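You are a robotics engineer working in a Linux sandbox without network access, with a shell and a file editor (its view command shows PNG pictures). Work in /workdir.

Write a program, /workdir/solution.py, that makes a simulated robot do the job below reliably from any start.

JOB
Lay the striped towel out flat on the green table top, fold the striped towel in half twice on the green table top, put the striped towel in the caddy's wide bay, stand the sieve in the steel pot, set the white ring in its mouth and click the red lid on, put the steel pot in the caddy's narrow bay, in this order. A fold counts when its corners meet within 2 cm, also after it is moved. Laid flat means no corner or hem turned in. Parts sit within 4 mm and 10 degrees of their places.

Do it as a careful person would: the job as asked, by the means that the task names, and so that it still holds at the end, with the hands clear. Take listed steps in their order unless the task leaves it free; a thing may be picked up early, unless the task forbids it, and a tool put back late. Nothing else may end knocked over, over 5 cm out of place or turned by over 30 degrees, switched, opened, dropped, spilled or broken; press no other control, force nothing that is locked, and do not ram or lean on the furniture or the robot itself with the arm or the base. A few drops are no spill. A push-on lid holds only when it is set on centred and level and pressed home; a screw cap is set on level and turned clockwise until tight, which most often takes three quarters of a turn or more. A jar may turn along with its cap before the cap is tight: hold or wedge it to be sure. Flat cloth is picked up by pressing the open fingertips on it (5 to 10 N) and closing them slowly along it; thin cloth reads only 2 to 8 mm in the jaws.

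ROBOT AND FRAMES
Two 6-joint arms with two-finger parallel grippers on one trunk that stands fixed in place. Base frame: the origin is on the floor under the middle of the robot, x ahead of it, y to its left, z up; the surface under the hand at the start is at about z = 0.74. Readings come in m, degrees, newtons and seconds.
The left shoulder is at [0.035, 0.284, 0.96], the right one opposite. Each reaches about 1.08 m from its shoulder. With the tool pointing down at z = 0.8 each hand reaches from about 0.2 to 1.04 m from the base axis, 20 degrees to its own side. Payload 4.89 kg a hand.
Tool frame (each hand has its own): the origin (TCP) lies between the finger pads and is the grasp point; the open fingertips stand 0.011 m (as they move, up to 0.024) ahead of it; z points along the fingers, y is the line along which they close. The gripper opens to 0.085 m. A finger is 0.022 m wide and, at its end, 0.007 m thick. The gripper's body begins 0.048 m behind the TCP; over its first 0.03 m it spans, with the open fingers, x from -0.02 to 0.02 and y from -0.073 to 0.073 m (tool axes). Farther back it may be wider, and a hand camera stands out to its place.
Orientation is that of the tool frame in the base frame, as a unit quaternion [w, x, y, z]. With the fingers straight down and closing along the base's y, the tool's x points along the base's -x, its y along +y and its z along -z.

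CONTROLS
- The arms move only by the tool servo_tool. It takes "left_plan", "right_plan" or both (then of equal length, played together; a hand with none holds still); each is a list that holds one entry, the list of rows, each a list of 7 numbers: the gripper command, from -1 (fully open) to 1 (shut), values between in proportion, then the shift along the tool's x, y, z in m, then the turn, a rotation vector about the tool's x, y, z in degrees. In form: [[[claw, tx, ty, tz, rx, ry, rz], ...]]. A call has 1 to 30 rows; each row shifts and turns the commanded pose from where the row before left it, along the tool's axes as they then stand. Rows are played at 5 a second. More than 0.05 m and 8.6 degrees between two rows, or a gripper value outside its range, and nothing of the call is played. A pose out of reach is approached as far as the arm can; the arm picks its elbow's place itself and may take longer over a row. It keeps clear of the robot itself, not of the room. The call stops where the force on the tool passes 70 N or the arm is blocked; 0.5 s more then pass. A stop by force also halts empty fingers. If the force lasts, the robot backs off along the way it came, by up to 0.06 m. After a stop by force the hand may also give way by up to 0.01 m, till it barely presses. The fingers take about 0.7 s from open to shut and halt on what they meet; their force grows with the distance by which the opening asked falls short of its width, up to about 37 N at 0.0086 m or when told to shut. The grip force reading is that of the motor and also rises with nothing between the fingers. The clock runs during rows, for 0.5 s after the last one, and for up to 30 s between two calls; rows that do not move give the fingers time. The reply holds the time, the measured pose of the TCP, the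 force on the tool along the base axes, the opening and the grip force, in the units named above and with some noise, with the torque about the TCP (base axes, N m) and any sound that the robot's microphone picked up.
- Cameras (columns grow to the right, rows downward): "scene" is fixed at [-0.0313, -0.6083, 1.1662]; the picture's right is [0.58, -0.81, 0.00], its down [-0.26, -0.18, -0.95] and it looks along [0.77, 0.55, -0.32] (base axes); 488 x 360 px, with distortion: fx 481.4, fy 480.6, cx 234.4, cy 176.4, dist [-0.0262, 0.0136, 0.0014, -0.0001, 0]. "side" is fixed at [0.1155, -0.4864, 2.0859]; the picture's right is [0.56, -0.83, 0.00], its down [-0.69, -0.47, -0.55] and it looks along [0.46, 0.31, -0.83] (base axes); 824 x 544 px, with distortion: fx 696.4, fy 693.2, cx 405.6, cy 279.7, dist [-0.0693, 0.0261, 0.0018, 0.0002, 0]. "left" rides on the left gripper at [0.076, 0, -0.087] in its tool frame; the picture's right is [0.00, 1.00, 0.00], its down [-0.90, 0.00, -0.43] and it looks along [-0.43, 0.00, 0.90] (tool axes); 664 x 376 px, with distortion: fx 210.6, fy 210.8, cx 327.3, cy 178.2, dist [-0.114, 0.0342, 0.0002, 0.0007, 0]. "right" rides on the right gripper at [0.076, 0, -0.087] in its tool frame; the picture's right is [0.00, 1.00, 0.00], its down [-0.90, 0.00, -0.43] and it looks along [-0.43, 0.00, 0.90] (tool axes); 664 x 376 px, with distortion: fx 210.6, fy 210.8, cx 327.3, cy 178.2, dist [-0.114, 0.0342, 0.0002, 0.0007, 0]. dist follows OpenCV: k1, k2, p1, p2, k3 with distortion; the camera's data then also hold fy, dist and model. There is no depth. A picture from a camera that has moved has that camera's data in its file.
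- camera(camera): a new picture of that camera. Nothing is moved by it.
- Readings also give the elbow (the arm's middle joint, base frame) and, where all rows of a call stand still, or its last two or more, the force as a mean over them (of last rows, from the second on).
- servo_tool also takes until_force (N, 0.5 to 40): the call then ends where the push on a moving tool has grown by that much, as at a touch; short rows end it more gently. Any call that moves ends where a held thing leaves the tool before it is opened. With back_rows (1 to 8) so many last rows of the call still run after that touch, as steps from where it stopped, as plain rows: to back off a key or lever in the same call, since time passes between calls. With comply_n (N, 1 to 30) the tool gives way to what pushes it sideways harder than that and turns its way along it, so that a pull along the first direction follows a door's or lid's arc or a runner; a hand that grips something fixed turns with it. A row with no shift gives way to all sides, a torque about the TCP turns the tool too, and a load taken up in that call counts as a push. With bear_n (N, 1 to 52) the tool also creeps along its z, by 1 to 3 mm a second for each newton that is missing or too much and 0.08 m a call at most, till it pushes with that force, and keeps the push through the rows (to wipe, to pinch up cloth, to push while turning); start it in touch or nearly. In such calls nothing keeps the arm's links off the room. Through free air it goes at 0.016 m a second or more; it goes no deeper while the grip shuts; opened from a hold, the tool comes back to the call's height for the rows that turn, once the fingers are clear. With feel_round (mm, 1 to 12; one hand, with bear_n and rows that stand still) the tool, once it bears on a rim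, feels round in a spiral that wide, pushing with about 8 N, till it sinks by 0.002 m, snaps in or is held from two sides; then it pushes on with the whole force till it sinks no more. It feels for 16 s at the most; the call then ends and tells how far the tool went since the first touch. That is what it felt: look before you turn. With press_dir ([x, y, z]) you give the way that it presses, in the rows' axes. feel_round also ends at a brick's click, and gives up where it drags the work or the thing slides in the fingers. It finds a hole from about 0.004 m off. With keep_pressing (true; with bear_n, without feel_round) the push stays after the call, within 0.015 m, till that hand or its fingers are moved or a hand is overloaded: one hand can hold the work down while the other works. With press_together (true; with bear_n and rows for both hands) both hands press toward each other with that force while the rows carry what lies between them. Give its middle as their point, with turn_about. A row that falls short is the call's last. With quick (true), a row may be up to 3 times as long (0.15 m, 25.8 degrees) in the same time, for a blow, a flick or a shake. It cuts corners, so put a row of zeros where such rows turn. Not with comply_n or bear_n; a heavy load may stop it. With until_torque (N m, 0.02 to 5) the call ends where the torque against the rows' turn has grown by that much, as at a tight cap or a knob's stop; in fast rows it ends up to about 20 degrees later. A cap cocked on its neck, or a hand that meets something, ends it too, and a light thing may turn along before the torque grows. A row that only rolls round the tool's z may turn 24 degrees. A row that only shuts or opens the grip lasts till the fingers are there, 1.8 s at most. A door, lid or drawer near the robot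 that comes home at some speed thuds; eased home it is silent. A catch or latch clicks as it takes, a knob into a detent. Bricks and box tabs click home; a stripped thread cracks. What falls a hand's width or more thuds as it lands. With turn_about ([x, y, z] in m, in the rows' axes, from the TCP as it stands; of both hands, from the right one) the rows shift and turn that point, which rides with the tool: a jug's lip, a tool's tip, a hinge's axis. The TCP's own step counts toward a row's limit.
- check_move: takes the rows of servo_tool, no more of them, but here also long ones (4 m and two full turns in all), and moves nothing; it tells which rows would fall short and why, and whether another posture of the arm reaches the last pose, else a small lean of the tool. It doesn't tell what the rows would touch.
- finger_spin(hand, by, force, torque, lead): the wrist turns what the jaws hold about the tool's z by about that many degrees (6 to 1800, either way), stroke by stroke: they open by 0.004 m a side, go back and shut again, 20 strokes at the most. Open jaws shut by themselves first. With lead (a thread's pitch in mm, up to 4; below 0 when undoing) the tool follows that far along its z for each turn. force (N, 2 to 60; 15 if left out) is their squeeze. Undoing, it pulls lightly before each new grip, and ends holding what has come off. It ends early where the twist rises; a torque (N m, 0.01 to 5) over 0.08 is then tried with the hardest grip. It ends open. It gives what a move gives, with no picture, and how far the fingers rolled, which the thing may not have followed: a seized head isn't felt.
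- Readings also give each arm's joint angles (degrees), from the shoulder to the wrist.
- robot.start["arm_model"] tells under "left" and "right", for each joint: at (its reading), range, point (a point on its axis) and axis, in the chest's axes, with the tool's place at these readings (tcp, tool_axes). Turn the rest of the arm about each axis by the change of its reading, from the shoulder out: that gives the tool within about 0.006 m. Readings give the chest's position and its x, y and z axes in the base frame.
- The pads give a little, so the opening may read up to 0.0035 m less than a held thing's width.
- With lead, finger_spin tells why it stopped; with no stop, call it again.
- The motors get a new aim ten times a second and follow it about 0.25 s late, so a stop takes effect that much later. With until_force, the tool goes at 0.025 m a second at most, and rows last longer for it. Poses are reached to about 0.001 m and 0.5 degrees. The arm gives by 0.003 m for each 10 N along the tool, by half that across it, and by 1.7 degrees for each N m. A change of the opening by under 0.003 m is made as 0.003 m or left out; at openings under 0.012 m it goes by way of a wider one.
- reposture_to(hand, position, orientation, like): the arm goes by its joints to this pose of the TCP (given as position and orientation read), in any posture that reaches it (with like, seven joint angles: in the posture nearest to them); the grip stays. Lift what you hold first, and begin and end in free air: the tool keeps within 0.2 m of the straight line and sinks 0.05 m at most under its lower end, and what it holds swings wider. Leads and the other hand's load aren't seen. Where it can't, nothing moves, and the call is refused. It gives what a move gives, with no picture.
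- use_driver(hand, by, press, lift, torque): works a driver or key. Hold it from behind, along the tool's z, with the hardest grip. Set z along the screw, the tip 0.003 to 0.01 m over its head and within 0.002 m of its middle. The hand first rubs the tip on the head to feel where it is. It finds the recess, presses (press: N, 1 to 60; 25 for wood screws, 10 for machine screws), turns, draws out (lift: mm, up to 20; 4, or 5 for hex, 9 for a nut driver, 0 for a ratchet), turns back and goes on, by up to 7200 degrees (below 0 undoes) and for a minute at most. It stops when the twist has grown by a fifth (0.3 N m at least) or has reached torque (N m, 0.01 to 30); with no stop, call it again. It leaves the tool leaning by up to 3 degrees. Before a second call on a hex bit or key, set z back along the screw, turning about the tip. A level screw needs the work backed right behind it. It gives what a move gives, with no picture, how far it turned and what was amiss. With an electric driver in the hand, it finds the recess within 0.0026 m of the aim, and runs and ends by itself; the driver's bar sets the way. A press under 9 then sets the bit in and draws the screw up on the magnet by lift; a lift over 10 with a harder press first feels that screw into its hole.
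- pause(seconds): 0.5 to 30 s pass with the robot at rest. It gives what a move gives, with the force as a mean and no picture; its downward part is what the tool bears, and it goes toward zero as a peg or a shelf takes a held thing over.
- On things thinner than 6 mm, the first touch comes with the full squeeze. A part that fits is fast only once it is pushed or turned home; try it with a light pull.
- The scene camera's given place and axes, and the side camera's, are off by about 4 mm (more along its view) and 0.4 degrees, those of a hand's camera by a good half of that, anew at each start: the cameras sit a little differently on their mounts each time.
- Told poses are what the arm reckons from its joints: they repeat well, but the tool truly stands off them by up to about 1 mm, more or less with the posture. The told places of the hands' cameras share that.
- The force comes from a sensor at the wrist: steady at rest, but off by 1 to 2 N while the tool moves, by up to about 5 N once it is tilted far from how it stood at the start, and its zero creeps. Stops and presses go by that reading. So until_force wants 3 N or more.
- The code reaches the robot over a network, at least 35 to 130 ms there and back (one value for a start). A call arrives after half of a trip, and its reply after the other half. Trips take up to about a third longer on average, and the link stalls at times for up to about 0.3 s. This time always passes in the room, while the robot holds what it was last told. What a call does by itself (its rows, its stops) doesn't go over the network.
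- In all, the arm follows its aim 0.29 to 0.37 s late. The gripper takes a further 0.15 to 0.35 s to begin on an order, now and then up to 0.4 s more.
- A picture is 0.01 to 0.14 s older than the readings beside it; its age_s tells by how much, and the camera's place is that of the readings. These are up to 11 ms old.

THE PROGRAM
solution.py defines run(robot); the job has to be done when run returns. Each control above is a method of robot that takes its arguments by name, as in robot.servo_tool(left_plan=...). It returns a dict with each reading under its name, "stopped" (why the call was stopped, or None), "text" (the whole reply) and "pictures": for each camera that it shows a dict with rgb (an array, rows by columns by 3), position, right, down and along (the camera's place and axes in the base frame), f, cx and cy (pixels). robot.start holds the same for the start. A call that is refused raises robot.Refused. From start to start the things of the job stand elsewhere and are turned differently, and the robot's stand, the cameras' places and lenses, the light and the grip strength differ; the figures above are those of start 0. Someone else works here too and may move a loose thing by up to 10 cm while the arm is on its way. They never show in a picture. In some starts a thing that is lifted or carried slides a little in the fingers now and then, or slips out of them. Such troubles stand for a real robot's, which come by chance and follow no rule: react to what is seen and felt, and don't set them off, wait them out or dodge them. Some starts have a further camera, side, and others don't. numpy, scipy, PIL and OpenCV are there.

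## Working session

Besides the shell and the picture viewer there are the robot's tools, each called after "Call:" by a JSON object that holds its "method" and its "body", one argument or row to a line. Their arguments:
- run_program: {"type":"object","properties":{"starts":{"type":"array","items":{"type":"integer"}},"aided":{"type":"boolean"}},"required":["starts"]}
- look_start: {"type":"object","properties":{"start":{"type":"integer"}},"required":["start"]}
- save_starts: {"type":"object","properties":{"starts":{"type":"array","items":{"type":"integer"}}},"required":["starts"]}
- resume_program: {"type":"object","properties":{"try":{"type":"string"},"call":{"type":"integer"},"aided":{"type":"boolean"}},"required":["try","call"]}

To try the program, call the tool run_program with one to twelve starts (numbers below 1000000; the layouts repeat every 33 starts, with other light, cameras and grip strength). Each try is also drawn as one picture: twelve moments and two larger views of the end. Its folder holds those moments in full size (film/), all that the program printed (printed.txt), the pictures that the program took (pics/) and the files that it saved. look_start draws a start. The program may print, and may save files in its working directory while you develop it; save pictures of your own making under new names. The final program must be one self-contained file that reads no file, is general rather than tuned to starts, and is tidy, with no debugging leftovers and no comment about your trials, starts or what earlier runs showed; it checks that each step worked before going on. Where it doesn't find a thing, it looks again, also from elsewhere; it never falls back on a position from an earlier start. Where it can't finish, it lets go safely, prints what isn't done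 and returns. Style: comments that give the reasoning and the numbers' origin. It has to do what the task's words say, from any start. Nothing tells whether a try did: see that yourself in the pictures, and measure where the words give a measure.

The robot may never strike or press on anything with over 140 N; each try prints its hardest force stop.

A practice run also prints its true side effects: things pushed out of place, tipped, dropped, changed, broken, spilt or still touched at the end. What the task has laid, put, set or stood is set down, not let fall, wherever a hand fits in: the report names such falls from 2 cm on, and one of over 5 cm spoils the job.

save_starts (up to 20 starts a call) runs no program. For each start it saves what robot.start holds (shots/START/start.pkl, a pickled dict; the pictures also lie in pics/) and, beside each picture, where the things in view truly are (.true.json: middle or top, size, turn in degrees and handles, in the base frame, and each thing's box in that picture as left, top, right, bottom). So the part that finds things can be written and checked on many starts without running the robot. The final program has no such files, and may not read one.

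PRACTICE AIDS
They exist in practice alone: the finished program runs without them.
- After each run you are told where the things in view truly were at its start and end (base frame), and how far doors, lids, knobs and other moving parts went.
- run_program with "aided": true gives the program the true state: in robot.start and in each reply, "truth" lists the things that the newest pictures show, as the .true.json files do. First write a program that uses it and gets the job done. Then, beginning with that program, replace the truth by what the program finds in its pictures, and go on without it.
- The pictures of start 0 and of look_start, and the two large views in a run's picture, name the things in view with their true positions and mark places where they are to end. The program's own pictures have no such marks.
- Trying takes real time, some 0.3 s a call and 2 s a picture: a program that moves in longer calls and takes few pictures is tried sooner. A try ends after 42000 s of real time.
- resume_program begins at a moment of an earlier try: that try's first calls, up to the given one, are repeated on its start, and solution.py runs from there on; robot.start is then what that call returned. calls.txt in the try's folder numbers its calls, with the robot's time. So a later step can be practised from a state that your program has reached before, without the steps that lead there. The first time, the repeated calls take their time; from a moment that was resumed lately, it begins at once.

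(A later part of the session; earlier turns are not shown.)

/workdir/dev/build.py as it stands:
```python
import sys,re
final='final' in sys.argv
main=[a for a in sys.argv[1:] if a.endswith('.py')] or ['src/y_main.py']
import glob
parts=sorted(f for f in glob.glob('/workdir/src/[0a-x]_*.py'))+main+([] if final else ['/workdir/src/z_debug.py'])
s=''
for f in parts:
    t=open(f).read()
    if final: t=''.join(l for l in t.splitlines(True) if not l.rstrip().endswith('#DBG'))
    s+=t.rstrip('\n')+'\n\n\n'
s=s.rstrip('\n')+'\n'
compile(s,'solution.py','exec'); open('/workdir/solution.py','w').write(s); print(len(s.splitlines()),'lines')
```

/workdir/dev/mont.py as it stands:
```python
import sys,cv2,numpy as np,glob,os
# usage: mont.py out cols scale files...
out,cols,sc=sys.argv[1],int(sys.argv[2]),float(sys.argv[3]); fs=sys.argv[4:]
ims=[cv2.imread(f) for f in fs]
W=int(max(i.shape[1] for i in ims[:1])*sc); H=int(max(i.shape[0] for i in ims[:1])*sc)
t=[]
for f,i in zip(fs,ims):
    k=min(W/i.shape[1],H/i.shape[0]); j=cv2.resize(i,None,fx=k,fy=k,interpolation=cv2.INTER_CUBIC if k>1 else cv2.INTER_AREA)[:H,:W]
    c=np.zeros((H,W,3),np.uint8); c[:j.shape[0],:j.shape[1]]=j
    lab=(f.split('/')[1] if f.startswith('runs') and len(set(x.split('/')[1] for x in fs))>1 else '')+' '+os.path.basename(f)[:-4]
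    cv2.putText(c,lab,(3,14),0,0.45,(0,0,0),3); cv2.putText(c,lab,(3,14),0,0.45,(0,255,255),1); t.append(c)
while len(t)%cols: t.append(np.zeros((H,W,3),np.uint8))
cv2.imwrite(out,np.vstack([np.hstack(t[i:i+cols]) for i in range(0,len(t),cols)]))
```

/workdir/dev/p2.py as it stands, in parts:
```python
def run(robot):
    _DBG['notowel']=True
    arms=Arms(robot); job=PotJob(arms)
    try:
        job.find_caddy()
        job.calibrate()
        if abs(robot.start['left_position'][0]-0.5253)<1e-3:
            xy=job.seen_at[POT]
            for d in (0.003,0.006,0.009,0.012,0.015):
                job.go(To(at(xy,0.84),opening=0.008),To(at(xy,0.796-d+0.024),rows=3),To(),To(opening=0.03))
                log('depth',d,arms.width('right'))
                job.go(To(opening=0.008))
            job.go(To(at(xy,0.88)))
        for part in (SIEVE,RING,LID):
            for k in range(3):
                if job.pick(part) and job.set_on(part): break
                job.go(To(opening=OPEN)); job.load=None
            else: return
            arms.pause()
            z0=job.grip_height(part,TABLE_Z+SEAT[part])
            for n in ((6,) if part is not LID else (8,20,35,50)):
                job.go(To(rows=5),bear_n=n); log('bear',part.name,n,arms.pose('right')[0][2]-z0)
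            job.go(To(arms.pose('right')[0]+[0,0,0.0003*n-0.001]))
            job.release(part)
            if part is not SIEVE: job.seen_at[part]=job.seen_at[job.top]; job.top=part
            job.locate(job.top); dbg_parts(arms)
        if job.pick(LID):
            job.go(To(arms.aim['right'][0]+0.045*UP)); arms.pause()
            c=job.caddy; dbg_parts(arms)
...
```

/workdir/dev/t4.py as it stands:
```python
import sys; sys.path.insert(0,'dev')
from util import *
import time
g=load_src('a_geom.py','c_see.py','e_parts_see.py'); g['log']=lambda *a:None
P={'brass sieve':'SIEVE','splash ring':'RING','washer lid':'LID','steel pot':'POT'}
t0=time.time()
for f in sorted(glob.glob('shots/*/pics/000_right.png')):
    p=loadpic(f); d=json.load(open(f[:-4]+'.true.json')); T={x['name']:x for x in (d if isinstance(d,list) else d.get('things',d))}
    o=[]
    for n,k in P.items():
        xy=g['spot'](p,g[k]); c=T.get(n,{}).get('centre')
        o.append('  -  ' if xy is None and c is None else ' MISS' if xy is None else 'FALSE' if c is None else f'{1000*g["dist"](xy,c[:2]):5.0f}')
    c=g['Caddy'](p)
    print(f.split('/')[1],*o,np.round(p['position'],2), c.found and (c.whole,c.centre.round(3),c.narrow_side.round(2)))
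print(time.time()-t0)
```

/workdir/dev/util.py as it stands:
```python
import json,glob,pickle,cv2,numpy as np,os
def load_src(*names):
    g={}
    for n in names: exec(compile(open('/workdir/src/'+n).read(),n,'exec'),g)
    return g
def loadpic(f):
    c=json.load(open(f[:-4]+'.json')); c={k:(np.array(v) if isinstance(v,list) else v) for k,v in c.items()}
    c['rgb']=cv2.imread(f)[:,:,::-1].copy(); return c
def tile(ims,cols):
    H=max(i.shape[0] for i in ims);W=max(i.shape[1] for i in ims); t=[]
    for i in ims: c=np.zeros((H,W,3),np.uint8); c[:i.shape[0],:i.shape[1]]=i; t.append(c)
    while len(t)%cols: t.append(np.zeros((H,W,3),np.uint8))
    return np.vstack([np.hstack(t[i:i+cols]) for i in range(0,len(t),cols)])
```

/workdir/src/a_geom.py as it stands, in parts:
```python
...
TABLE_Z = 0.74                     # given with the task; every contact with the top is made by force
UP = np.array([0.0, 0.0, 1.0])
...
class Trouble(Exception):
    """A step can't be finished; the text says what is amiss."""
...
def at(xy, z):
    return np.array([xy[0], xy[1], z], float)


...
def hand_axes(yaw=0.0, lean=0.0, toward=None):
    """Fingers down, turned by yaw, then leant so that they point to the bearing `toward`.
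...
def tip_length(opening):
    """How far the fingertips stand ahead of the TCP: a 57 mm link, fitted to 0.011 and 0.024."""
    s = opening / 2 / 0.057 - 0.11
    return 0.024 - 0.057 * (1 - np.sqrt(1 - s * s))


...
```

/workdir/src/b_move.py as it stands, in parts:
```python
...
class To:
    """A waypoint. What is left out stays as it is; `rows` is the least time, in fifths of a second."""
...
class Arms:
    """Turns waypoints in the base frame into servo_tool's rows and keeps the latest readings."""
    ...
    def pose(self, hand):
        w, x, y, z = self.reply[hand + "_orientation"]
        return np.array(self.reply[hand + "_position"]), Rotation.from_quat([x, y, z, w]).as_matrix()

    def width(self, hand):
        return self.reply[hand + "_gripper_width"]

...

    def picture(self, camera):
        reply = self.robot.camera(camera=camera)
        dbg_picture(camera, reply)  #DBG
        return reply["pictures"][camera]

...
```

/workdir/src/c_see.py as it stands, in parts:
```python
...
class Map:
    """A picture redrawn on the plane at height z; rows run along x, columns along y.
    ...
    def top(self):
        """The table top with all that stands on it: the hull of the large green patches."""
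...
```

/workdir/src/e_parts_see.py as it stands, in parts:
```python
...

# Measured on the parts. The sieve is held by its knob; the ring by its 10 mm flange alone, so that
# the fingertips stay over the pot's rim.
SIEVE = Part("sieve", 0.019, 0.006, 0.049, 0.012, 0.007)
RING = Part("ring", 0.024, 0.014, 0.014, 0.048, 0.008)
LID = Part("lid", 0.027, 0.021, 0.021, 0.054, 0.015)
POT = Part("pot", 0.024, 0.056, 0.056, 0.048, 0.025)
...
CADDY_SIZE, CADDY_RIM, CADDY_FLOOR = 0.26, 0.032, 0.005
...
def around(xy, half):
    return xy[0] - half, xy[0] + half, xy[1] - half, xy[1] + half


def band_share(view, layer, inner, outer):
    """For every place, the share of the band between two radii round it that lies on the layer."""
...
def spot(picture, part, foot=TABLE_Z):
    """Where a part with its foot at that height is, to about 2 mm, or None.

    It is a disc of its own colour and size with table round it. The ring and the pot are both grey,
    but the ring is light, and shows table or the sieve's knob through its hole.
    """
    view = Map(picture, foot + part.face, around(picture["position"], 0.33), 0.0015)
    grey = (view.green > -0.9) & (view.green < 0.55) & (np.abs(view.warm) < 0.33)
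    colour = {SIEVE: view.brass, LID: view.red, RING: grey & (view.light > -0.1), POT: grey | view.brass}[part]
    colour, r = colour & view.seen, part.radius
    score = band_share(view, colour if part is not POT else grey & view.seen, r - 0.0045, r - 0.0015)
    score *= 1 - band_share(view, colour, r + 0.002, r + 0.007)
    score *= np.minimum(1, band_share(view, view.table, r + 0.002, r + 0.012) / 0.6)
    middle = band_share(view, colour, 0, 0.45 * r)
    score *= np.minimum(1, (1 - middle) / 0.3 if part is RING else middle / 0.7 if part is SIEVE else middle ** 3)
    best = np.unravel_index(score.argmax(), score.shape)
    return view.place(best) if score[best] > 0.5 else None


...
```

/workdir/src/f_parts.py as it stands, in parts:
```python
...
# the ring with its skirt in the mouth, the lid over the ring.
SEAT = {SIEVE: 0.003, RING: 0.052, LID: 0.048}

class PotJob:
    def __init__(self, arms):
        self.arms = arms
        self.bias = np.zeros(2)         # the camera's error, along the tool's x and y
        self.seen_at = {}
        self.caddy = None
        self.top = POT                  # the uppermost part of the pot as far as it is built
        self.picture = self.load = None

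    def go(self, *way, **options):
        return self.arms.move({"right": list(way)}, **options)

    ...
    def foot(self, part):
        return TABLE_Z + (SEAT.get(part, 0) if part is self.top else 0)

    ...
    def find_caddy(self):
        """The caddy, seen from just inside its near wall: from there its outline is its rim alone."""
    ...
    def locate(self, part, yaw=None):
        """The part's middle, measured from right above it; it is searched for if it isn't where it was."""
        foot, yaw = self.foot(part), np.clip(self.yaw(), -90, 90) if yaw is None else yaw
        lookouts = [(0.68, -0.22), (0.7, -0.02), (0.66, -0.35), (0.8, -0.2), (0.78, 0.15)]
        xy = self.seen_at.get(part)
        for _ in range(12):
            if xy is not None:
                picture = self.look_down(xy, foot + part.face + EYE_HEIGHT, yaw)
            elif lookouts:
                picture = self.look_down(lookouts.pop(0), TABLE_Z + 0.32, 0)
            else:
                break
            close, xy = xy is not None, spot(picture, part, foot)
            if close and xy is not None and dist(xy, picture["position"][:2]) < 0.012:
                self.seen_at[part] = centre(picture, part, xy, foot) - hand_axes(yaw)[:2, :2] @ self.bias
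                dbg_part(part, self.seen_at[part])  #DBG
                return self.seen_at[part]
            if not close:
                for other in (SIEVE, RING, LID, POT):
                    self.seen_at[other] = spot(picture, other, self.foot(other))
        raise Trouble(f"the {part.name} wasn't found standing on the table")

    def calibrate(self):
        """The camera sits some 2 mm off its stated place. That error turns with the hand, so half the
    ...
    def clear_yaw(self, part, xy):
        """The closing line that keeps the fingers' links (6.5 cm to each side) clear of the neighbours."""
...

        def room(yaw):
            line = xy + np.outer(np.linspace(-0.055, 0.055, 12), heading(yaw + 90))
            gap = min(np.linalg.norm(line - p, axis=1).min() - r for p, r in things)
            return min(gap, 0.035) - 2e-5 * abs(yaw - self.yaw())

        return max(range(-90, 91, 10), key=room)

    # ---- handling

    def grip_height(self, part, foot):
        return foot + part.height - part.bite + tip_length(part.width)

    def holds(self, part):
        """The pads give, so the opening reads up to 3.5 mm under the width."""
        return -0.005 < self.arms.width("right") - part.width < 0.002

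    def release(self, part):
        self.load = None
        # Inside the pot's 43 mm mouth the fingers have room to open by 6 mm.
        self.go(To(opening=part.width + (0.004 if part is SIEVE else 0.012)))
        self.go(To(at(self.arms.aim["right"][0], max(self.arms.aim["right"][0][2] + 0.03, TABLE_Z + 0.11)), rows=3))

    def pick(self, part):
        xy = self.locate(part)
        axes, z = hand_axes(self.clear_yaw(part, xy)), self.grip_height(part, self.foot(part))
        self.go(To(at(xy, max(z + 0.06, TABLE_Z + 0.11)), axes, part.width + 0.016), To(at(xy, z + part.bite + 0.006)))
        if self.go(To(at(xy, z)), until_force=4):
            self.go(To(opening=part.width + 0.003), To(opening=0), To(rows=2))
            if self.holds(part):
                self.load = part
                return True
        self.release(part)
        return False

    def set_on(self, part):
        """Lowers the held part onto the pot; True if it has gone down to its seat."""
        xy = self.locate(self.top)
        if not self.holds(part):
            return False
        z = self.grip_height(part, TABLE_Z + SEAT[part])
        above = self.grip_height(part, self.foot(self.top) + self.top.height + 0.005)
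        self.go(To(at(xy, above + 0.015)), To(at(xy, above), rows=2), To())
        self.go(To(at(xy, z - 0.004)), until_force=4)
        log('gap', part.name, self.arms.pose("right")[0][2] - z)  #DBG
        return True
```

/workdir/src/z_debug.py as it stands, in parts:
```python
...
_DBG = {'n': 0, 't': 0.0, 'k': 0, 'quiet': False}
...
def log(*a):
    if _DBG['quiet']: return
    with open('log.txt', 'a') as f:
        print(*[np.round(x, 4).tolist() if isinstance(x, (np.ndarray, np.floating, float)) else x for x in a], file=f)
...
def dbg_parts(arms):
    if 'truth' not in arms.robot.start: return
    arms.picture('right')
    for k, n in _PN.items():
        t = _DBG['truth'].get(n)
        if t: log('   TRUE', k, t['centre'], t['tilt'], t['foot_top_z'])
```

```bash
cd /workdir; grep -v "cam right" runs/009_start0/log.txt | sed 's/ e=\[[^]]*\]//; s/| l [^|]*//; s/; the commanded.*//' | cut -c1-200 | sed -n '14,46p'; python3 dev/mont.py dev/m.png 2 1 runs/009_start18/pics/028_right.png runs/009_start18/pics/019_right.png
```

```text
bias [0.0031, -0.0002]
[9] t=11.6 +3.1 8 rows  | r [0.6699, -0.2481, 0.817] F=[-0.8, 0.2, -0.6] w=0.0308
depth 0.003 0.0308
[10] t=13.0 +1.4 1 rows  | r [0.67, -0.248, 0.8169] F=[-0.9, 0.1, -0.1] w=0.0084
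[11] t=15.3 +2.3 6 rows  | r [0.6697, -0.2483, 0.8146] F=[-0.4, -0.2, 1.2] w=0.0315
depth 0.006 0.0315
[12] t=16.9 +1.6 1 rows  | r [0.6698, -0.2483, 0.815] F=[0.0, -0.2, 2.5] w=0.0084
[13] t=19.8 +2.9 6 rows  | r [0.6702, -0.2481, 0.8139] F=[-0.7, -0.6, 7.0] w=0.0281
depth 0.009 0.0281
[14] t=21.5 +1.7 1 rows  | r [0.6701, -0.2484, 0.8149] F=[-0.1, -0.1, 7.9] w=0.0087
[15] t=23.1 +1.6 6 rows  | r [0.6701, -0.2482, 0.815] F=[-8.7, 0.1, 31.6] w=0.0087 !! stopped in row 6 (right hand): the force on the tool passed its limit at 70 N (the readings are from after the sto
depth 0.012 0.0087
[16] t=24.0 +0.9 1 rows  | r [0.6702, -0.2481, 0.8151] F=[-0.9, 0.1, 1.8] w=0.0087 stops so far: 1, the hardest at 70 N
[17] t=26.2 +2.2 6 rows  | r [0.672, -0.2481, 0.8115] F=[0.6, -0.2, 17.8] w=0.0323 stops so far: 1, the hardest at 70 N
depth 0.015 0.0323
[18] t=27.9 +1.7 1 rows  | r [0.6714, -0.2481, 0.8145] F=[1.5, 0.2, 17.3] w=0.0084 stops so far: 1, the hardest at 70 N
[19] t=29.0 +1.1 2 rows  | r [0.6679, -0.2484, 0.8708] F=[-1.1, 0.0, -0.4] w=0.0072 stops so far: 1, the hardest at 70 N
[20] t=30.4 +1.4 4 rows {'quick': True} | r [0.6233, -0.0487, 0.8388] F=[-0.3, -0.2, -0.3] w=0.0072 stops so far: 1, the hardest at 70 N
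centre sieve [0.6257, -0.1275] 0.0198 0.8889 0.0001
   PART sieve err mm [0.5, -1.4]
[22] t=34.2 +3.8 10 rows  | r [0.6257, -0.1243, 0.8193] F=[-0.4, -0.2, 0.1] w=0.0289 stops so far: 1, the hardest at 70 N
[23] t=35.3 +1.1 1 rows {'until_force': 4} | r [0.6258, -0.1243, 0.8058] F=[-1.0, 0.1, 0.5] w=0.0289 stops so far: 1, the hardest at 70 N
[24] t=37.4 +2.1 4 rows  | r [0.6258, -0.1244, 0.8058] F=[-0.9, 0.3, 0.5] w=0.0122 stops so far: 1, the hardest at 70 N
[25] t=39.5 +2.1 7 rows {'quick': False} | r [0.7353, -0.2108, 0.889] F=[-0.7, 0.1, -0.6] w=0.0122 stops so far: 1, the hardest at 70 N
[27] t=40.7 +1.2 2 rows {'quick': False} | r [0.7193, -0.2144, 0.8897] F=[0.1, -0.3, -0.7] w=0.0122 stops so far: 1, the hardest at 70 N
centre pot [0.6538, -0.2515] 0.0243 0.9778 0.0001
   PART pot err mm [0.4, -0.7]
[29] t=42.5 +1.8 5 rows  | r [0.6565, -0.2503, 0.8669] F=[-0.4, -0.2, -0.2] w=0.0122 stops so far: 1, the hardest at 70 N
[30] t=45.9 +3.4 2 rows {'until_force': 4} | r [0.6569, -0.2502, 0.8098] F=[-0.1, 0.2, 0.8] w=0.0122 !! stopped in row 2 (right hand): the force on the tool changed by as much as was asked
gap sieve 0.0008
[31] t=46.9 +1.0 pause | r [0.6569, -0.2502, 0.8098] e=[0.0, 0.0, 0.0] F=[-0.3, 0.1, 0.6] w=0.0122 stops so far: 1, the hardest at 70 N
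[32] t=48.6 +1.7 5 rows {'bear_n': 6} | r [0.6569, -0.2502, 0.8098] F=[-1.6, -0.2, 5.0] w=0.0122 stops so far: 1, the hardest at 70 N
bear sieve 6 0.0008[ WARN:0@0.010] global loadsave.cpp:275 findDecoder imread_('runs/009_start18/pics/028_right.png'): can't open/read file: check file path/integrity
[ WARN:0@0.010] global loadsave.cpp:275 findDecoder imread_('runs/009_start18/pics/019_right.png'): can't open/read file: check file path/integrity
Traceback (most recent call last):
  File "/workdir/dev/mont.py", line 5, in <module>
    W=int(max(i.shape[1] for i in ims[:1])*sc); H=int(max(i.shape[0] for i in ims[:1])*sc)
          ~~~^^^^^^^^^^^^^^^^^^^^^^^^^^^^^
  File "/workdir/dev/mont.py", line 5, in <genexpr>
    W=int(max(i.shape[1] for i in ims[:1])*sc); H=int(max(i.shape[0] for i in ims[:1])*sc)
              ^^^^^^^
AttributeError: 'NoneType' object has no attribute 'shape'
```

View /workdir/dev/m.png

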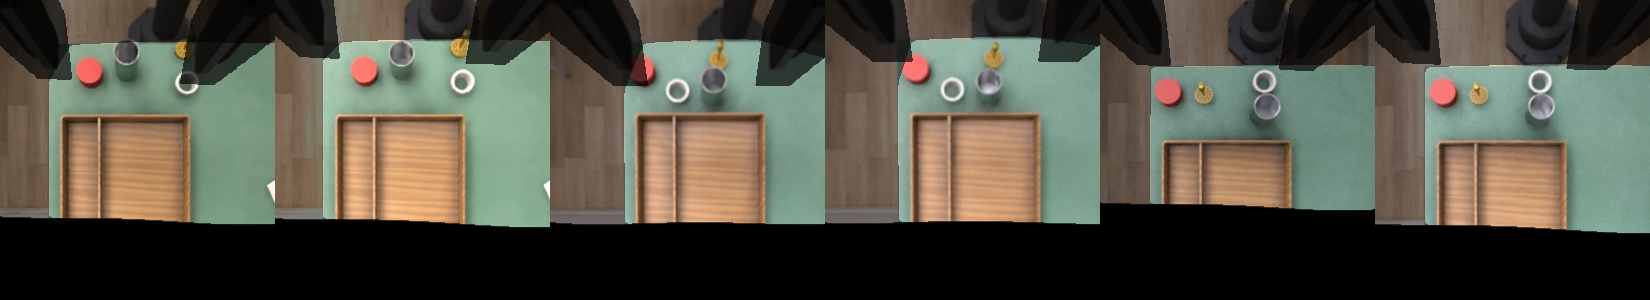

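```bash
cd /workdir; python3 - <<'E'
import sys; sys.path.insert(0,'dev')
from util import *
ims=[]
for d in ('009_start18','008_start0'):
    fs=sorted(glob.glob(f'runs/{d}/pics/*right.png'))
    f=fs[-3]; im=cv2.imread(f)[130:330,227:427]; ims.append(cv2.resize(im,None,fx=3,fy=3,interpolation=cv2.INTER_CUBIC))
cv2.imwrite('dev/m.png',tile(ims,2))
E
```

```text
(no output)
```

View /workdir/dev/m.png

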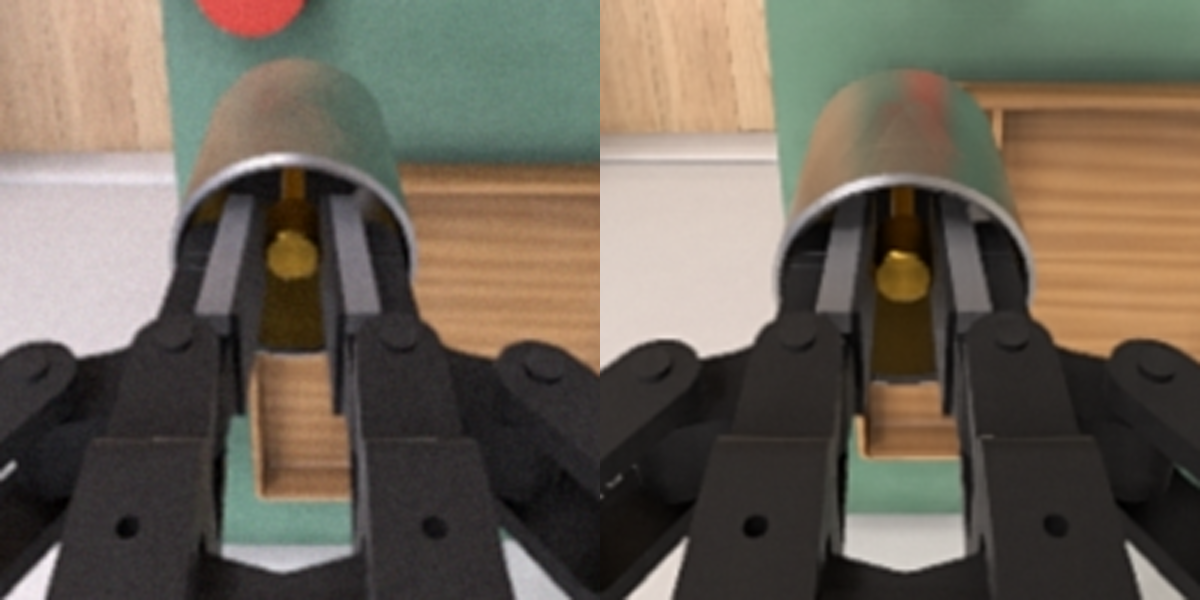

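```bash
cd /workdir
python3 - <<'E'
s=open('dev/p2.py').read()
a=s.index("        if abs(robot.start"); b=s.index("        for part in (SIEVE,RING,LID):")
s=s[:a]+s[b:]
s=s.replace("for n in ((6,) if part is not LID else (8,20,35,50)):","n=3\n            for n in (() if part is SIEVE else (6,) if part is RING else (8,20,35,50)):")
open('dev/p2.py','w').write(s)
s=open('src/f_parts.py').read()
s=s.replace("self.go(To(at(xy, z - 0.004)), until_force=4)","self.go(To(at(xy, z + (0.006 if part is SIEVE else -0.004))), until_force=4)")
s=s.replace("(0.004 if part is SIEVE","(0.005 if part is SIEVE")
s=s.replace("""                    self.seen_at[other] = spot(picture, other, self.foot(other))
""","""                    place = spot(picture, other, self.foot(other))
                    self.seen_at[other] = self.seen_at.get(other) if place is None else place
""")
open('src/f_parts.py','w').write(s)
E
python3 dev/build.py dev/p2.py
```

```text
1101 lines
```

Call:
{"method": "run_program", "body": {
  "starts": [0,18],
  "aided": true
}}

```text
start 0: the program ran to its end; ended at 45 s after 39 calls; force stops 0; side effects: none; picture: runs/010_start0/film.png
truly, at the start (base frame, m): striped towel middle [0.906, 0.158, 0.758], its own corners [[0.771, 0.143, 0.773], [0.868, 0.166, 0.741], [1.013, 0.236, 0.741], [0.919, 0.059, 0.741]], 25% lying open; green table top top [0.875, 0.15, 0.74], turned -90.0 degrees; caddy's wide bay top [0.905, -0.213, 0.745], turned -90.0 degrees; steel pot middle [0.669, -0.248, 0.768], turned -95.0 degrees; brass sieve middle [0.625, -0.123, 0.764], turned 88.0 degrees; splash ring middle [0.701, -0.12, 0.747], turned -79.0 degrees; washer lid middle [0.679, -0.325, 0.75], turned 166.0 degrees; caddy's narrow bay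 top [0.905, -0.34, 0.745], turned -90.0 degrees; wooden caddy middle [0.905, -0.25, 0.756], turned -90.0 degrees
truly, at the end (base frame, m): striped towel middle [0.906, 0.158, 0.758], its own corners [[0.771, 0.143, 0.773], [0.868, 0.166, 0.741], [1.013, 0.236, 0.741], [0.919, 0.059, 0.741]], 25% lying open; green table top top [0.875, 0.15, 0.74], turned -90.0 degrees; caddy's wide bay top [0.905, -0.213, 0.745], turned -90.0 degrees; steel pot middle [0.669, -0.248, 0.768], turned -95.0 degrees; brass sieve middle [0.668, -0.247, 0.768], turned 91.0 degrees; splash ring middle [0.701, -0.12, 0.747], turned -79.0 degrees; washer lid middle [0.679, -0.325, 0.75], turned 166.0 degrees; caddy's narrow bay top [0.905, -0.34, 0.745], turned -90.0 degrees; folded yellow t-shirt middle [0.808, 0.548, 0.77], turned -89.0 degrees

start 18: the program ran to its end; ended at 47 s after 39 calls; force stops 0; side effects: none; picture: runs/010_start18/film.png
truly, at the start (base frame, m): striped towel middle [0.898, 0.148, 0.761], its own corners [[0.793, 0.101, 0.756], [0.859, 0.155, 0.741], [0.994, 0.243, 0.741], [0.903, 0.234, 0.741]], 21% lying open; green table top top [0.925, 0.15, 0.74], turned -90.0 degrees; caddy's wide bay top [0.955, -0.213, 0.745], turned -90.0 degrees; steel pot middle [0.766, -0.176, 0.768], turned -94.0 degrees; brass sieve middle [0.723, -0.299, 0.764], turned -86.0 degrees; splash ring middle [0.698, -0.17, 0.747], turned 175.0 degrees; washer lid middle [0.721, -0.372, 0.75], turned -142.0 degrees; caddy's narrow bay top [0.955, -0.34, 0.745], turned -90.0 degrees
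truly, at the end (base frame, m): striped towel middle [0.898, 0.148, 0.761], its own corners [[0.793, 0.101, 0.756], [0.859, 0.155, 0.741], [0.994, 0.243, 0.741], [0.903, 0.234, 0.741]], 21% lying open; green table top top [0.925, 0.15, 0.74], turned -90.0 degrees; caddy's wide bay top [0.955, -0.213, 0.745], turned -90.0 degrees; steel pot middle [0.766, -0.176, 0.768], turned -94.0 degrees; brass sieve middle [0.766, -0.176, 0.768], turned -84.0 degrees; splash ring middle [0.698, -0.17, 0.747], turned 175.0 degrees; washer lid middle [0.721, -0.372, 0.75], turned -142.0 degrees; caddy's narrow bay top [0.955, -0.34, 0.745], turned -90.0 degrees; folded yellow t-shirt middle [0.858, 0.548, 0.77], turned -89.0 degrees
```

```bash
cd /workdir; cat > dev/l.sh <<'E'
#!/bin/bash
grep -v "\] cam " runs/$1/log.txt | sed 's/ e=\[[^]]*\]//g; s/; the commanded.*//; s/ stops so far.*//; s/the force on the tool changed by as much as was asked/FORCE/; s/{.quick.: [A-Za-z]*}//' | cut -c1-${2:-200}
E
chmod +x dev/l.sh; dev/l.sh 010_start18 | sed 's/| l [^|]*//' | tail -n +24
```

```text
[16] t=20.2 +1.9 5 rows  | r [0.7657, -0.1765, 0.8674] F=[0.0, -0.9, 0.0] w=0.012
[17] t=23.0 +2.8 2 rows {'until_force': 4} | r [0.7661, -0.1762, 0.8155] F=[-0.1, -1.1, 0.8] w=0.012
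gap sieve 0.0065
[18] t=24.1 +1.1 pause | r [0.7661, -0.1762, 0.8158] F=[-0.2, -0.9, 0.8] w=0.012
[19] t=25.1 +1.0 1 rows  | r [0.7661, -0.1762, 0.8157] F=[0.0, -0.8, 0.9] w=0.012
[20] t=26.4 +1.3 1 rows  | r [0.7661, -0.1762, 0.8157] F=[-0.2, -0.9, 1.0] w=0.0168
[21] t=27.7 +1.3 3 rows  | r [0.7663, -0.1765, 0.8502] F=[0.3, -0.4, 0.0] w=0.0168
[22] t=29.1 +1.4 3 rows  | r [0.7661, -0.1, 0.8896] F=[-0.3, -1.2, 0.7] w=0.0168
[24] t=31.2 +2.1 6 rows  | r [0.7564, -0.22, 0.9737] F=[0.0, 0.1, 0.4] w=0.0168
[26] t=33.7 +2.5 6 rows  | r [0.7632, -0.1022, 0.8895] F=[-0.5, -0.2, 0.3] w=0.0168
[28] t=35.8 +2.1 6 rows  | r [0.7757, -0.0195, 0.973] F=[-0.2, -1.3, 0.1] w=0.0168
[30] t=38.2 +2.4 6 rows  | r [0.7623, -0.1028, 0.8895] F=[-0.4, -0.3, 0.2] w=0.0168
[32] t=40.4 +2.2 6 rows  | r [0.7362, -0.3497, 0.9736] F=[0.0, -0.2, 0.3] w=0.0168
[34] t=42.8 +2.4 6 rows  | r [0.7632, -0.1032, 0.889] F=[-0.7, -1.0, 1.1] w=0.0168
[36] t=44.9 +2.1 6 rows  | r [0.8765, -0.1998, 0.9731] F=[-0.4, -0.2, -0.5] w=0.0168
[38] t=47.1 +2.2 5 rows  | r [0.8563, 0.1503, 0.9737] F=[-0.4, -0.6, 0.9] w=0.0168
TROUBLE the pot wasn't found standing on the table
```

```bash
cd /workdir; python3 - <<'E'
import sys; sys.path.insert(0,'dev')
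from util import *
g=load_src('a_geom.py','c_see.py','e_parts_see.py')
ims=[]
for d in ('010_start18','010_start0'):
    f=sorted(glob.glob(f'runs/{d}/pics/*right.png'))[-7]; p=loadpic(f)
    m=g['Map'](p,0.796,g['around'](p['position'],0.045),0.0003)
    grey=(m.green > -0.9) & (m.green < 0.55) & (np.abs(m.warm) < 0.33)
    ims+= [m.rgb[:,:,::-1], np.dstack([grey,m.table,m.brass]).astype(np.uint8)*255]
cv2.imwrite('dev/m.png',tile(ims,4))
E
```

```text
(no output)
```

View /workdir/dev/m.png

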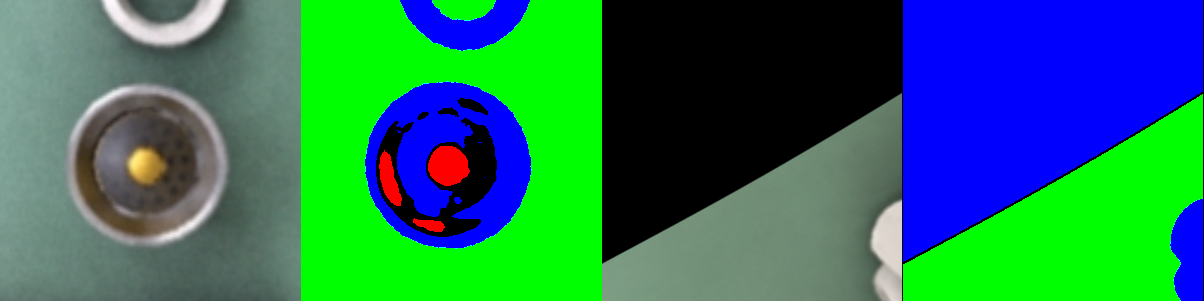

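```bash
cd /workdir; python3 - <<'E'
s=open('src/e_parts_see.py').read()
s=s.replace("POT: grey | view.brass}","POT: ~view.table & ~view.red}")
s=s.replace("""    score = band_share(view, colour if part is not POT else grey & view.seen, r - 0.0045, r - 0.0015)
""","""    score = band_share(view, colour, r - 0.0045, r - 0.0015)
    if part is POT:
        score *= band_share(view, grey, r - 0.003, r - 0.001)
""")
s=s.replace("score *= 1 - band_share(view, colour, r + 0.002, r + 0.007)","score *= 1 - band_share(view, grey if part is POT else colour, r + 0.002, r + 0.007)")
open('src/e_parts_see.py','w').write(s)
E
python3 dev/t4.py | awk '$5>20 || $5=="MISS"' | cut -c1-50 | wc -l; python3 dev/build.py dev/p2.py
```

```text
9
1103 lines
```

Call:
{"method": "run_program", "body": {
  "starts": [0,18],
  "aided": true
}}

```text
start 0: the program ran to its end; ended at 91 s after 74 calls; force stops 0; side effects: none; picture: runs/011_start0/film.png
truly, at the start (base frame, m): striped towel middle [0.906, 0.158, 0.758], its own corners [[0.771, 0.143, 0.773], [0.868, 0.166, 0.741], [1.013, 0.236, 0.741], [0.919, 0.059, 0.741]], 25% lying open; green table top top [0.875, 0.15, 0.74], turned -90.0 degrees; caddy's wide bay top [0.905, -0.213, 0.745], turned -90.0 degrees; steel pot middle [0.669, -0.248, 0.768], turned -95.0 degrees; brass sieve middle [0.625, -0.123, 0.764], turned 88.0 degrees; splash ring middle [0.701, -0.12, 0.747], turned -79.0 degrees; washer lid middle [0.679, -0.325, 0.75], turned 166.0 degrees; caddy's narrow bay top [0.905, -0.34, 0.745], turned -90.0 degrees; wooden caddy middle [0.905, -0.25, 0.756], turned -90.0 degrees
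truly, at the end (base frame, m): striped towel middle [0.906, 0.158, 0.758], its own corners [[0.771, 0.143, 0.773], [0.868, 0.166, 0.741], [1.013, 0.236, 0.741], [0.919, 0.059, 0.741]], 25% lying open; green table top top [0.875, 0.15, 0.74], turned -90.0 degrees; caddy's wide bay top [0.905, -0.213, 0.745], turned -90.0 degrees; steel pot middle [0.901, -0.341, 0.773], turned -92.0 degrees; brass sieve middle [0.902, -0.342, 0.773], turned 93.0 degrees; splash ring middle [0.901, -0.341, 0.802], turned -73.0 degrees; washer lid middle [0.901, -0.341, 0.802], turned 171.0 degrees; caddy's narrow bay top [0.905, -0.34, 0.745], turned -90.0 degrees; wooden caddy middle [0.905, -0.25, 0.756], turned -90.0 degrees

start 18: the program ran to its end; ended at 99 s after 74 calls; force stops 0; side effects: none; picture: runs/011_start18/film.png
truly, at the start (base frame, m): striped towel middle [0.898, 0.148, 0.761], its own corners [[0.793, 0.101, 0.756], [0.859, 0.155, 0.741], [0.994, 0.243, 0.741], [0.903, 0.234, 0.741]], 21% lying open; green table top top [0.925, 0.15, 0.74], turned -90.0 degrees; caddy's wide bay top [0.955, -0.213, 0.745], turned -90.0 degrees; steel pot middle [0.766, -0.176, 0.768], turned -94.0 degrees; brass sieve middle [0.723, -0.299, 0.764], turned -86.0 degrees; splash ring middle [0.698, -0.17, 0.747], turned 175.0 degrees; washer lid middle [0.721, -0.372, 0.75], turned -142.0 degrees; caddy's narrow bay top [0.955, -0.34, 0.745], turned -90.0 degrees
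truly, at the end (base frame, m): striped towel middle [0.898, 0.148, 0.761], its own corners [[0.793, 0.101, 0.756], [0.859, 0.155, 0.741], [0.994, 0.243, 0.741], [0.903, 0.234, 0.741]], 21% lying open; green table top top [0.925, 0.15, 0.74], turned -90.0 degrees; caddy's wide bay top [0.955, -0.213, 0.745], turned -90.0 degrees; steel pot middle [0.947, -0.343, 0.773], turned -89.0 degrees; brass sieve middle [0.948, -0.341, 0.773], turned -79.0 degrees; splash ring middle [0.947, -0.342, 0.802], turned -179.0 degrees; washer lid middle [0.947, -0.343, 0.802], turned -136.0 degrees; caddy's narrow bay top [0.955, -0.34, 0.745], turned -90.0 degrees; wooden caddy middle [0.955, -0.25, 0.756], turned -90.0 degrees
```

```bash
cd /workdir; dev/l.sh 011_start0 | sed 's/| l [^|]*//' | tail -n +32
```

```text
centre pot [0.6665, -0.2508] 0.0245 1.0 0.0001
   PART pot err mm [0.1, -1.0]
   TRUE sieve [0.669, -0.249, 0.768] 0 [0.744, 0.793]
   TRUE ring [0.701, -0.12, 0.747] 0 [0.74, 0.754]
   TRUE lid [0.679, -0.325, 0.75] 0 [0.74, 0.761]
   TRUE pot [0.669, -0.248, 0.768] 0 [0.74, 0.796]
[25] t=30.6 +1.7 3 rows  | r [0.7637, -0.0831, 0.8479] F=[-0.6, -0.1, 0.1] w=0.0167
centre ring [0.6987, -0.1217] 0.0247 1.0 0.0001
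   PART ring err mm [0.3, 0.1]
[27] t=32.6 +2.0 4 rows  | r [0.7018, -0.1204, 0.7814] F=[-0.3, -0.1, -0.3] w=0.0642
[28] t=33.8 +1.2 1 rows {'until_force': 4} | r [0.7019, -0.1204, 0.7682] F=[-0.1, 0.1, 0.0] w=0.0642
[29] t=36.5 +2.7 4 rows  | r [0.702, -0.1204, 0.7673] F=[-0.4, -0.3, 0.1] w=0.0464
[30] t=38.6 +2.1 7 rows  | r [0.735, -0.2116, 0.8899] F=[-0.8, 0.1, -0.3] w=0.0464
centre pot [0.6663, -0.2505] 0.0245 1.0 0.0001
   PART pot err mm [-0.1, -0.7]
[32] t=40.4 +1.8 5 rows  | r [0.6688, -0.2493, 0.8292] F=[-0.2, -0.1, -0.5] w=0.0464
[33] t=41.6 +1.2 1 rows {'until_force': 4} | r [0.6691, -0.2494, 0.8231] F=[-0.7, -0.5, 0.2] w=0.0464 !! stopped in row 1 (right hand): FORCE
gap ring 0.0039
[34] t=42.7 +1.1 pause | r [0.6691, -0.2494, 0.8231] F=[-0.7, -0.5, -0.0] w=0.0464
[35] t=44.4 +1.7 5 rows {'bear_n': 6} | r [0.6693, -0.2491, 0.8229] F=[-1.3, -1.7, 5.5] w=0.0464
bear ring 6 0.0037
[36] t=45.2 +0.8 1 rows  | r [0.6693, -0.2491, 0.8231] F=[-0.7, -0.3, 0.6] w=0.0464
[37] t=46.5 +1.3 1 rows  | r [0.6693, -0.2491, 0.8231] F=[-0.4, -0.4, -0.3] w=0.0604
[38] t=47.8 +1.3 3 rows  | r [0.6686, -0.2493, 0.8531] F=[-0.2, -0.2, -0.5] w=0.0604
[39] t=49.0 +1.2 3 rows  | r [0.7346, -0.21, 0.8985] F=[-0.8, 0.2, -0.2] w=0.0604
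centre ring [0.6667, -0.2507] 0.0244 1.0 0.0001
   PART ring err mm [0.4, 0.0]
   TRUE sieve [0.669, -0.249, 0.768] 0 [0.744, 0.793]
   TRUE ring [0.669, -0.249, 0.801] 10 [0.789, 0.813]
   TRUE lid [0.679, -0.325, 0.75] 0 [0.74, 0.761]
   TRUE pot [0.669, -0.248, 0.768] 0 [0.74, 0.796]
[42] t=50.5 +1.5 2 rows  | r [0.7419, -0.2878, 0.8535] F=[-0.3, 0.3, -0.1] w=0.0604
centre lid [0.6766, -0.3274] 0.0272 1.0 0.0
   PART lid err mm [0.3, -0.6]
[44] t=53.1 +2.6 7 rows  | r [0.6787, -0.3252, 0.7867] F=[-0.4, -0.2, 0.3] w=0.0688
[45] t=54.6 +1.5 1 rows {'until_force': 4} | r [0.6789, -0.325, 0.7653] F=[-0.7, 0.0, -0.2] w=0.0688
[46] t=57.0 +2.4 4 rows  | r [0.6789, -0.325, 0.7655] F=[-0.7, 0.2, -0.2] w=0.0536
[47] t=59.3 +2.3 8 rows  | r [0.6949, -0.1771, 0.8984] F=[-0.9, -0.3, -0.2] w=0.0536
centre ring [0.6683, -0.2522] 0.0244 1.0 0.0001
   PART ring err mm [0.2, -0.2]
[49] t=61.1 +1.8 5 rows  | r [0.6687, -0.2493, 0.8365] F=[0.0, 0.3, -0.3] w=0.0536
[50] t=62.9 +1.8 1 rows {'until_force': 4} | r [0.6692, -0.2491, 0.8177] F=[-0.1, -0.2, -0.9] w=0.0536 !! stopped in row 1 (right hand): FORCE
gap lid 0.0036
[51] t=64.0 +1.1 pause | r [0.6692, -0.249, 0.818] F=[-0.3, -0.2, -0.7] w=0.0536
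[52] t=65.6 +1.6 5 rows {'bear_n': 8} | r [0.6693, -0.2489, 0.8132] F=[-1.2, -0.4, 5.7] w=0.0536
bear lid 8 -0.0009
[53] t=67.3 +1.7 5 rows {'bear_n': 20} | r [0.6692, -0.2487, 0.8121] F=[-3.9, -0.8, 17.2] w=0.0536 heard: snap
bear lid 20 -0.002
[54] t=69.0 +1.7 5 rows {'bear_n': 35} | r [0.6697, -0.2486, 0.8114] F=[-6.4, -0.9, 31.7] w=0.0536
bear lid 35 -0.0027
[55] t=70.7 +1.7 5 rows {'bear_n': 50} | r [0.6709, -0.2484, 0.793] F=[-3.7, -0.8, 31.2] w=0.0528
bear lid 50 -0.0211
[56] t=71.5 +0.8 1 rows  | r [0.6686, -0.2491, 0.8052] F=[-0.6, 0.0, -2.1] w=0.0528
[57] t=72.8 +1.3 1 rows  | r [0.6684, -0.2489, 0.8063] F=[-0.4, -0.1, -0.8] w=0.0657
[58] t=74.1 +1.3 3 rows  | r [0.6683, -0.249, 0.8492] F=[-0.3, -0.4, -0.9] w=0.0657
[59] t=75.3 +1.2 3 rows  | r [0.6933, -0.1775, 0.9011] F=[-0.7, 0.6, 0.0] w=0.0657
centre lid [0.6675, -0.2553] 0.0269 1.0 0.0
   PART lid err mm [0.4, -1.2]
   TRUE sieve [0.669, -0.252, 0.768] 0 [0.744, 0.793]
   TRUE ring [0.669, -0.251, 0.797] 0 [0.79, 0.804]
   TRUE lid [0.668, -0.251, 0.797] 0 [0.787, 0.808]
   TRUE pot [0.668, -0.251, 0.768] 0 [0.74, 0.796]
[62] t=76.7 +1.4 2 rows  | r [0.6927, -0.1811, 0.9009] F=[-0.1, 0.2, -0.4] w=0.0657
centre lid [0.6678, -0.2551] 0.027 1.0 0.0
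   PART lid err mm [0.7, -1.0]
[64] t=78.5 +1.8 3 rows  | r [0.6662, -0.2523, 0.8345] F=[0.4, -0.2, 0.1] w=0.0707
[65] t=80.0 +1.5 1 rows {'until_force': 4} | r [0.667, -0.2526, 0.8133] F=[-1.0, -0.2, 0.0] w=0.0707
[66] t=82.9 +2.9 4 rows  | r [0.667, -0.2525, 0.8136] F=[-0.9, 0.0, 0.1] w=0.0532
[67] t=83.9 +1.0 2 rows  | r [0.6663, -0.2524, 0.8583] F=[-0.3, -0.3, -1.9] w=0.0532
[68] t=85.0 +1.1 pause | r [0.6663, -0.2524, 0.8582] F=[-0.4, -0.3, -1.7] w=0.0532
   TRUE sieve [0.667, -0.252, 0.813] 0 [0.788, 0.837]
   TRUE ring [0.667, -0.25, 0.841] 0 [0.834, 0.848]
   TRUE lid [0.667, -0.251, 0.842] 0 [0.831, 0.852]
   TRUE pot [0.667, -0.251, 0.812] 0 [0.784, 0.84]
[70] t=87.2 +2.2 7 rows  | r [0.9005, -0.3423, 0.827] F=[-0.5, 0.3, -1.3] w=0.0532
[71] t=88.5 +1.3 1 rows {'until_force': 4} | r [0.9008, -0.3426, 0.819] F=[-0.3, -0.3, 0.1] w=0.0532 !! stopped in row 1 (right hand): FORCE
[72] t=89.8 +1.3 1 rows  | r [0.9008, -0.3426, 0.819] F=[-0.7, 0.0, 0.0] w=0.0665
[73] t=91.0 +1.2 3 rows  | r [0.9006, -0.3427, 0.8493] F=[-0.3, 0.0, 0.0] w=0.0665
   TRUE sieve [0.902, -0.342, 0.773] 0 [0.749, 0.798]
   TRUE ring [0.901, -0.341, 0.802] 0 [0.795, 0.809]
   TRUE lid [0.901, -0.341, 0.802] 0 [0.792, 0.813]
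   TRUE pot [0.901, -0.341, 0.773] 0 [0.745, 0.801]
```

```bash
cd /workdir
python3 - <<'E'
s=open('src/f_parts.py').read()
s=s.replace("SEAT = {SIEVE: 0.003, RING: 0.052, LID: 0.048}","SEAT = {SIEVE: 0.004, RING: 0.05, LID: 0.047}")
a=s.index("    # ---- handling")
s=s[:a]+'''    # ---- handling

    def grip_height(self, part, foot):
        return foot + part.height - part.bite + tip_length(part.width)

    def height(self):
        return self.arms.pose("right")[0][2]

    def holds(self, part):
        """The pads give, so the opening reads up to 3.5 mm under the width."""
        return -0.005 < self.arms.width("right") - part.width < 0.002

    def home_in(self, xy, z):
        """Corrects the last millimetre by the readings, which are steady to 0.1 mm."""
        for _ in range(3):
            miss = at(xy, z) - self.arms.pose("right")[0]
            if np.abs(miss[:2]).max() < 0.0003:
                break
            self.go(To(self.arms.aim["right"][0] + miss))

    def lower(self, z):
        """Goes straight down to z or to the first touch; True if there was no touch."""
        return self.go(To(self.arms.aim["right"][0] + (z - self.height()) * UP), until_force=4)

    def release(self, part):
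        self.load = None
        # Inside the pot's 43 mm mouth the fingers have room to open by 5 mm.
        self.go(To(opening=part.width + (0.005 if part is SIEVE else 0.012)))
        self.go(To(at(self.arms.aim["right"][0], max(self.height() + 0.03, TABLE_Z + 0.11)), rows=3))

    def pick(self, part):
        xy = self.locate(part)
        axes, z = hand_axes(self.clear_yaw(part, xy)), self.grip_height(part, self.foot(part))
        above = z + part.bite + 0.007
        self.go(To(at(xy, max(z + 0.06, TABLE_Z + 0.11)), axes, part.width + 0.016), To(at(xy, above), rows=2), To())
        self.home_in(xy, above)
        if self.lower(z):
            self.go(To(opening=part.width + 0.003), To(opening=0), To())
            if self.holds(part):
                # The jaws centre the part along their closing line; across it, it stays where it was.
                p, axes = self.arms.pose("right")
                self.load, self.offset = part, (xy - p[:2]) @ axes[:2, 0]
                self.sunk = z - p[2]
                return True
        self.release(part)
        return False

    def put_back(self, part):
        """Stands the held part where it was taken from."""
        xy, z = self.seen_at[part], self.grip_height(part, TABLE_Z)
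        self.go(To(at(self.arms.aim["right"][0], TABLE_Z + 0.15)), To(at(xy, TABLE_Z + 0.15)), To(at(xy, z + 0.02)))
        self.lower(z - 0.015)
        self.release(part)

    def set_on(self, part):
        """Lowers the held part onto the pot; True if it has gone down to its seat."""
        xy = self.locate(self.top)
        if not self.holds(part):
            return False
        xy = xy - self.offset * self.arms.aim["right"][1][:2, 0]
        seat = self.grip_height(part, TABLE_Z + SEAT[part]) - self.sunk
        above = self.grip_height(part, self.foot(self.top) + self.top.height + 0.005)
        self.go(To(at(xy, above + 0.015)), To(at(xy, above), rows=2), To())
        self.home_in(xy, above)
        if part is SIEVE:
            # The fingers thicken 7 mm above their tips and would jam in the mouth, so they stop 4 mm
            # inside it, and the sieve settles the last 6 mm by itself.
            self.lower(seat + 0.006)
            log('gap', part.name, self.height() - seat)  #DBG
            return self.holds(part) and self.height() - seat < 0.01
        self.lower(seat - 0.004)
        log('gap', part.name, self.height() - seat)  #DBG
        if self.holds(part) and 0.0035 < self.height() - seat < 0.02:
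            self.go(To(rows=5), bear_n=8, feel_round=3)
            log('gap felt', part.name, self.height() - seat)  #DBG
        return self.holds(part) and self.height() - seat < 0.0035

    def press(self, newtons):
        """Bears down and eases off again; True if something was heard to snap in."""
        self.go(To(rows=6), bear_n=newtons)
        heard = self.arms.heard()
        self.go(To(self.arms.aim["right"][0] + 0.0003 * newtons * UP))
        return "snap" in heard or "click" in heard

    def touch_top(self, opening, newtons):
        """Presses the fingertips on the uppermost part; gives how far it stands over its seat."""
        xy = self.seen_at[self.top]
        z = self.foot(self.top) + self.top.height + tip_length(opening)
        self.go(To(at(xy, z + 0.04), opening=opening), To(rows=4), To(at(xy, z + 0.012)))
        self.lower(z - 0.004)
        self.snapped |= self.press(newtons)
        proud = self.height() - z
        log('proud', self.top.name, proud)  #DBG
        self.go(To(at(xy, z + 0.04)))
        return proud

    def fit(self, part):
        """Takes a part from the table to its seat, and checks it there."""
        under = self.top
        for _ in range(6):
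            if not self.pick(part):
                continue
            self.top = under
            if not self.set_on(part):
                self.put_back(part) if self.holds(part) else self.release(part)
                continue
            # The lid begins to slide in the jaws at about 30 N; more is given with the fingertips.
            self.snapped = part is LID and self.press(22)
            self.release(part)
            place = self.seen_at[under]
            if part is SIEVE:
                xy = self.locate(POT)
                view = Map(self.picture, TABLE_Z + SEAT[SIEVE] + SIEVE.height, around(xy, 0.008), 0.0005)
                log('knob', view.brass.mean())  #DBG
                if view.brass.mean() > 0.2:
                    return
                continue
            self.top, self.seen_at[part] = part, place
            self.locate(part)
            if part is RING and self.touch_top(0.032, 8) < 0.002:
                return
            if part is LID and (self.snapped or self.touch_top(0, 50) < 0.002):
                return
        raise Trouble(f"the {part.name} isn't seated")

    def stow(self):
        """Lifts the pot by its lid, which also tries the lid, and stands it in the narrow bay."""
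        for _ in range(4):
            caddy = self.find_caddy()
            if not self.pick(LID):
                continue
            floor = self.grip_height(LID, TABLE_Z + CADDY_FLOOR + SEAT[LID]) - self.sunk
            xy = caddy.narrow_bay - hand_axes(0)[:2, :2] @ self.bias
            clear = floor + CADDY_RIM + 0.01
            self.go(To(at(self.arms.aim["right"][0], clear), rows=3), To(at(xy, clear), rows=8), To())
            self.home_in(xy, clear)
            self.lower(floor - 0.005)
            log('floor', self.height() - floor)  #DBG
            self.release(LID)
            return

    def assemble(self):
        self.find_caddy()
        self.calibrate()
        for part in (SIEVE, RING, LID):
            self.fit(part)
            dbg_parts(self.arms)  #DBG
        self.stow()
        dbg_parts(self.arms)  #DBG
'''
s=s.replace("        self.picture = self.load = None\n","        self.picture = self.load = None\n        self.offset = self.sunk = 0.0\n        self.snapped = False\n")
open('src/f_parts.py','w').write(s)
s=open('src/e_parts_see.py').read()
s=s.replace("0.014, 0.014, 0.048, 0.008)","0.014, 0.014, 0.048, 0.0065)").replace("its 10 mm flange","its 8 mm flange")
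open('src/e_parts_see.py','w').write(s)
s=open('src/b_move.py').read()
s=s.replace('''    def picture(self, camera):''','''    def heard(self):
        return " ".join(line for line in self.reply["text"].splitlines() if line.startswith("heard"))

    def picture(self, camera):''')
open('src/b_move.py','w').write(s)
E
cat > dev/p2.py <<'E'
def run(robot):
    _DBG['notowel']=True
    arms=Arms(robot); job=PotJob(arms)
    try: job.assemble(); log('DONE')
    except Trouble as e: log('TROUBLE',e)
E
python3 dev/build.py dev/p2.py
```

```text
1195 lines
```

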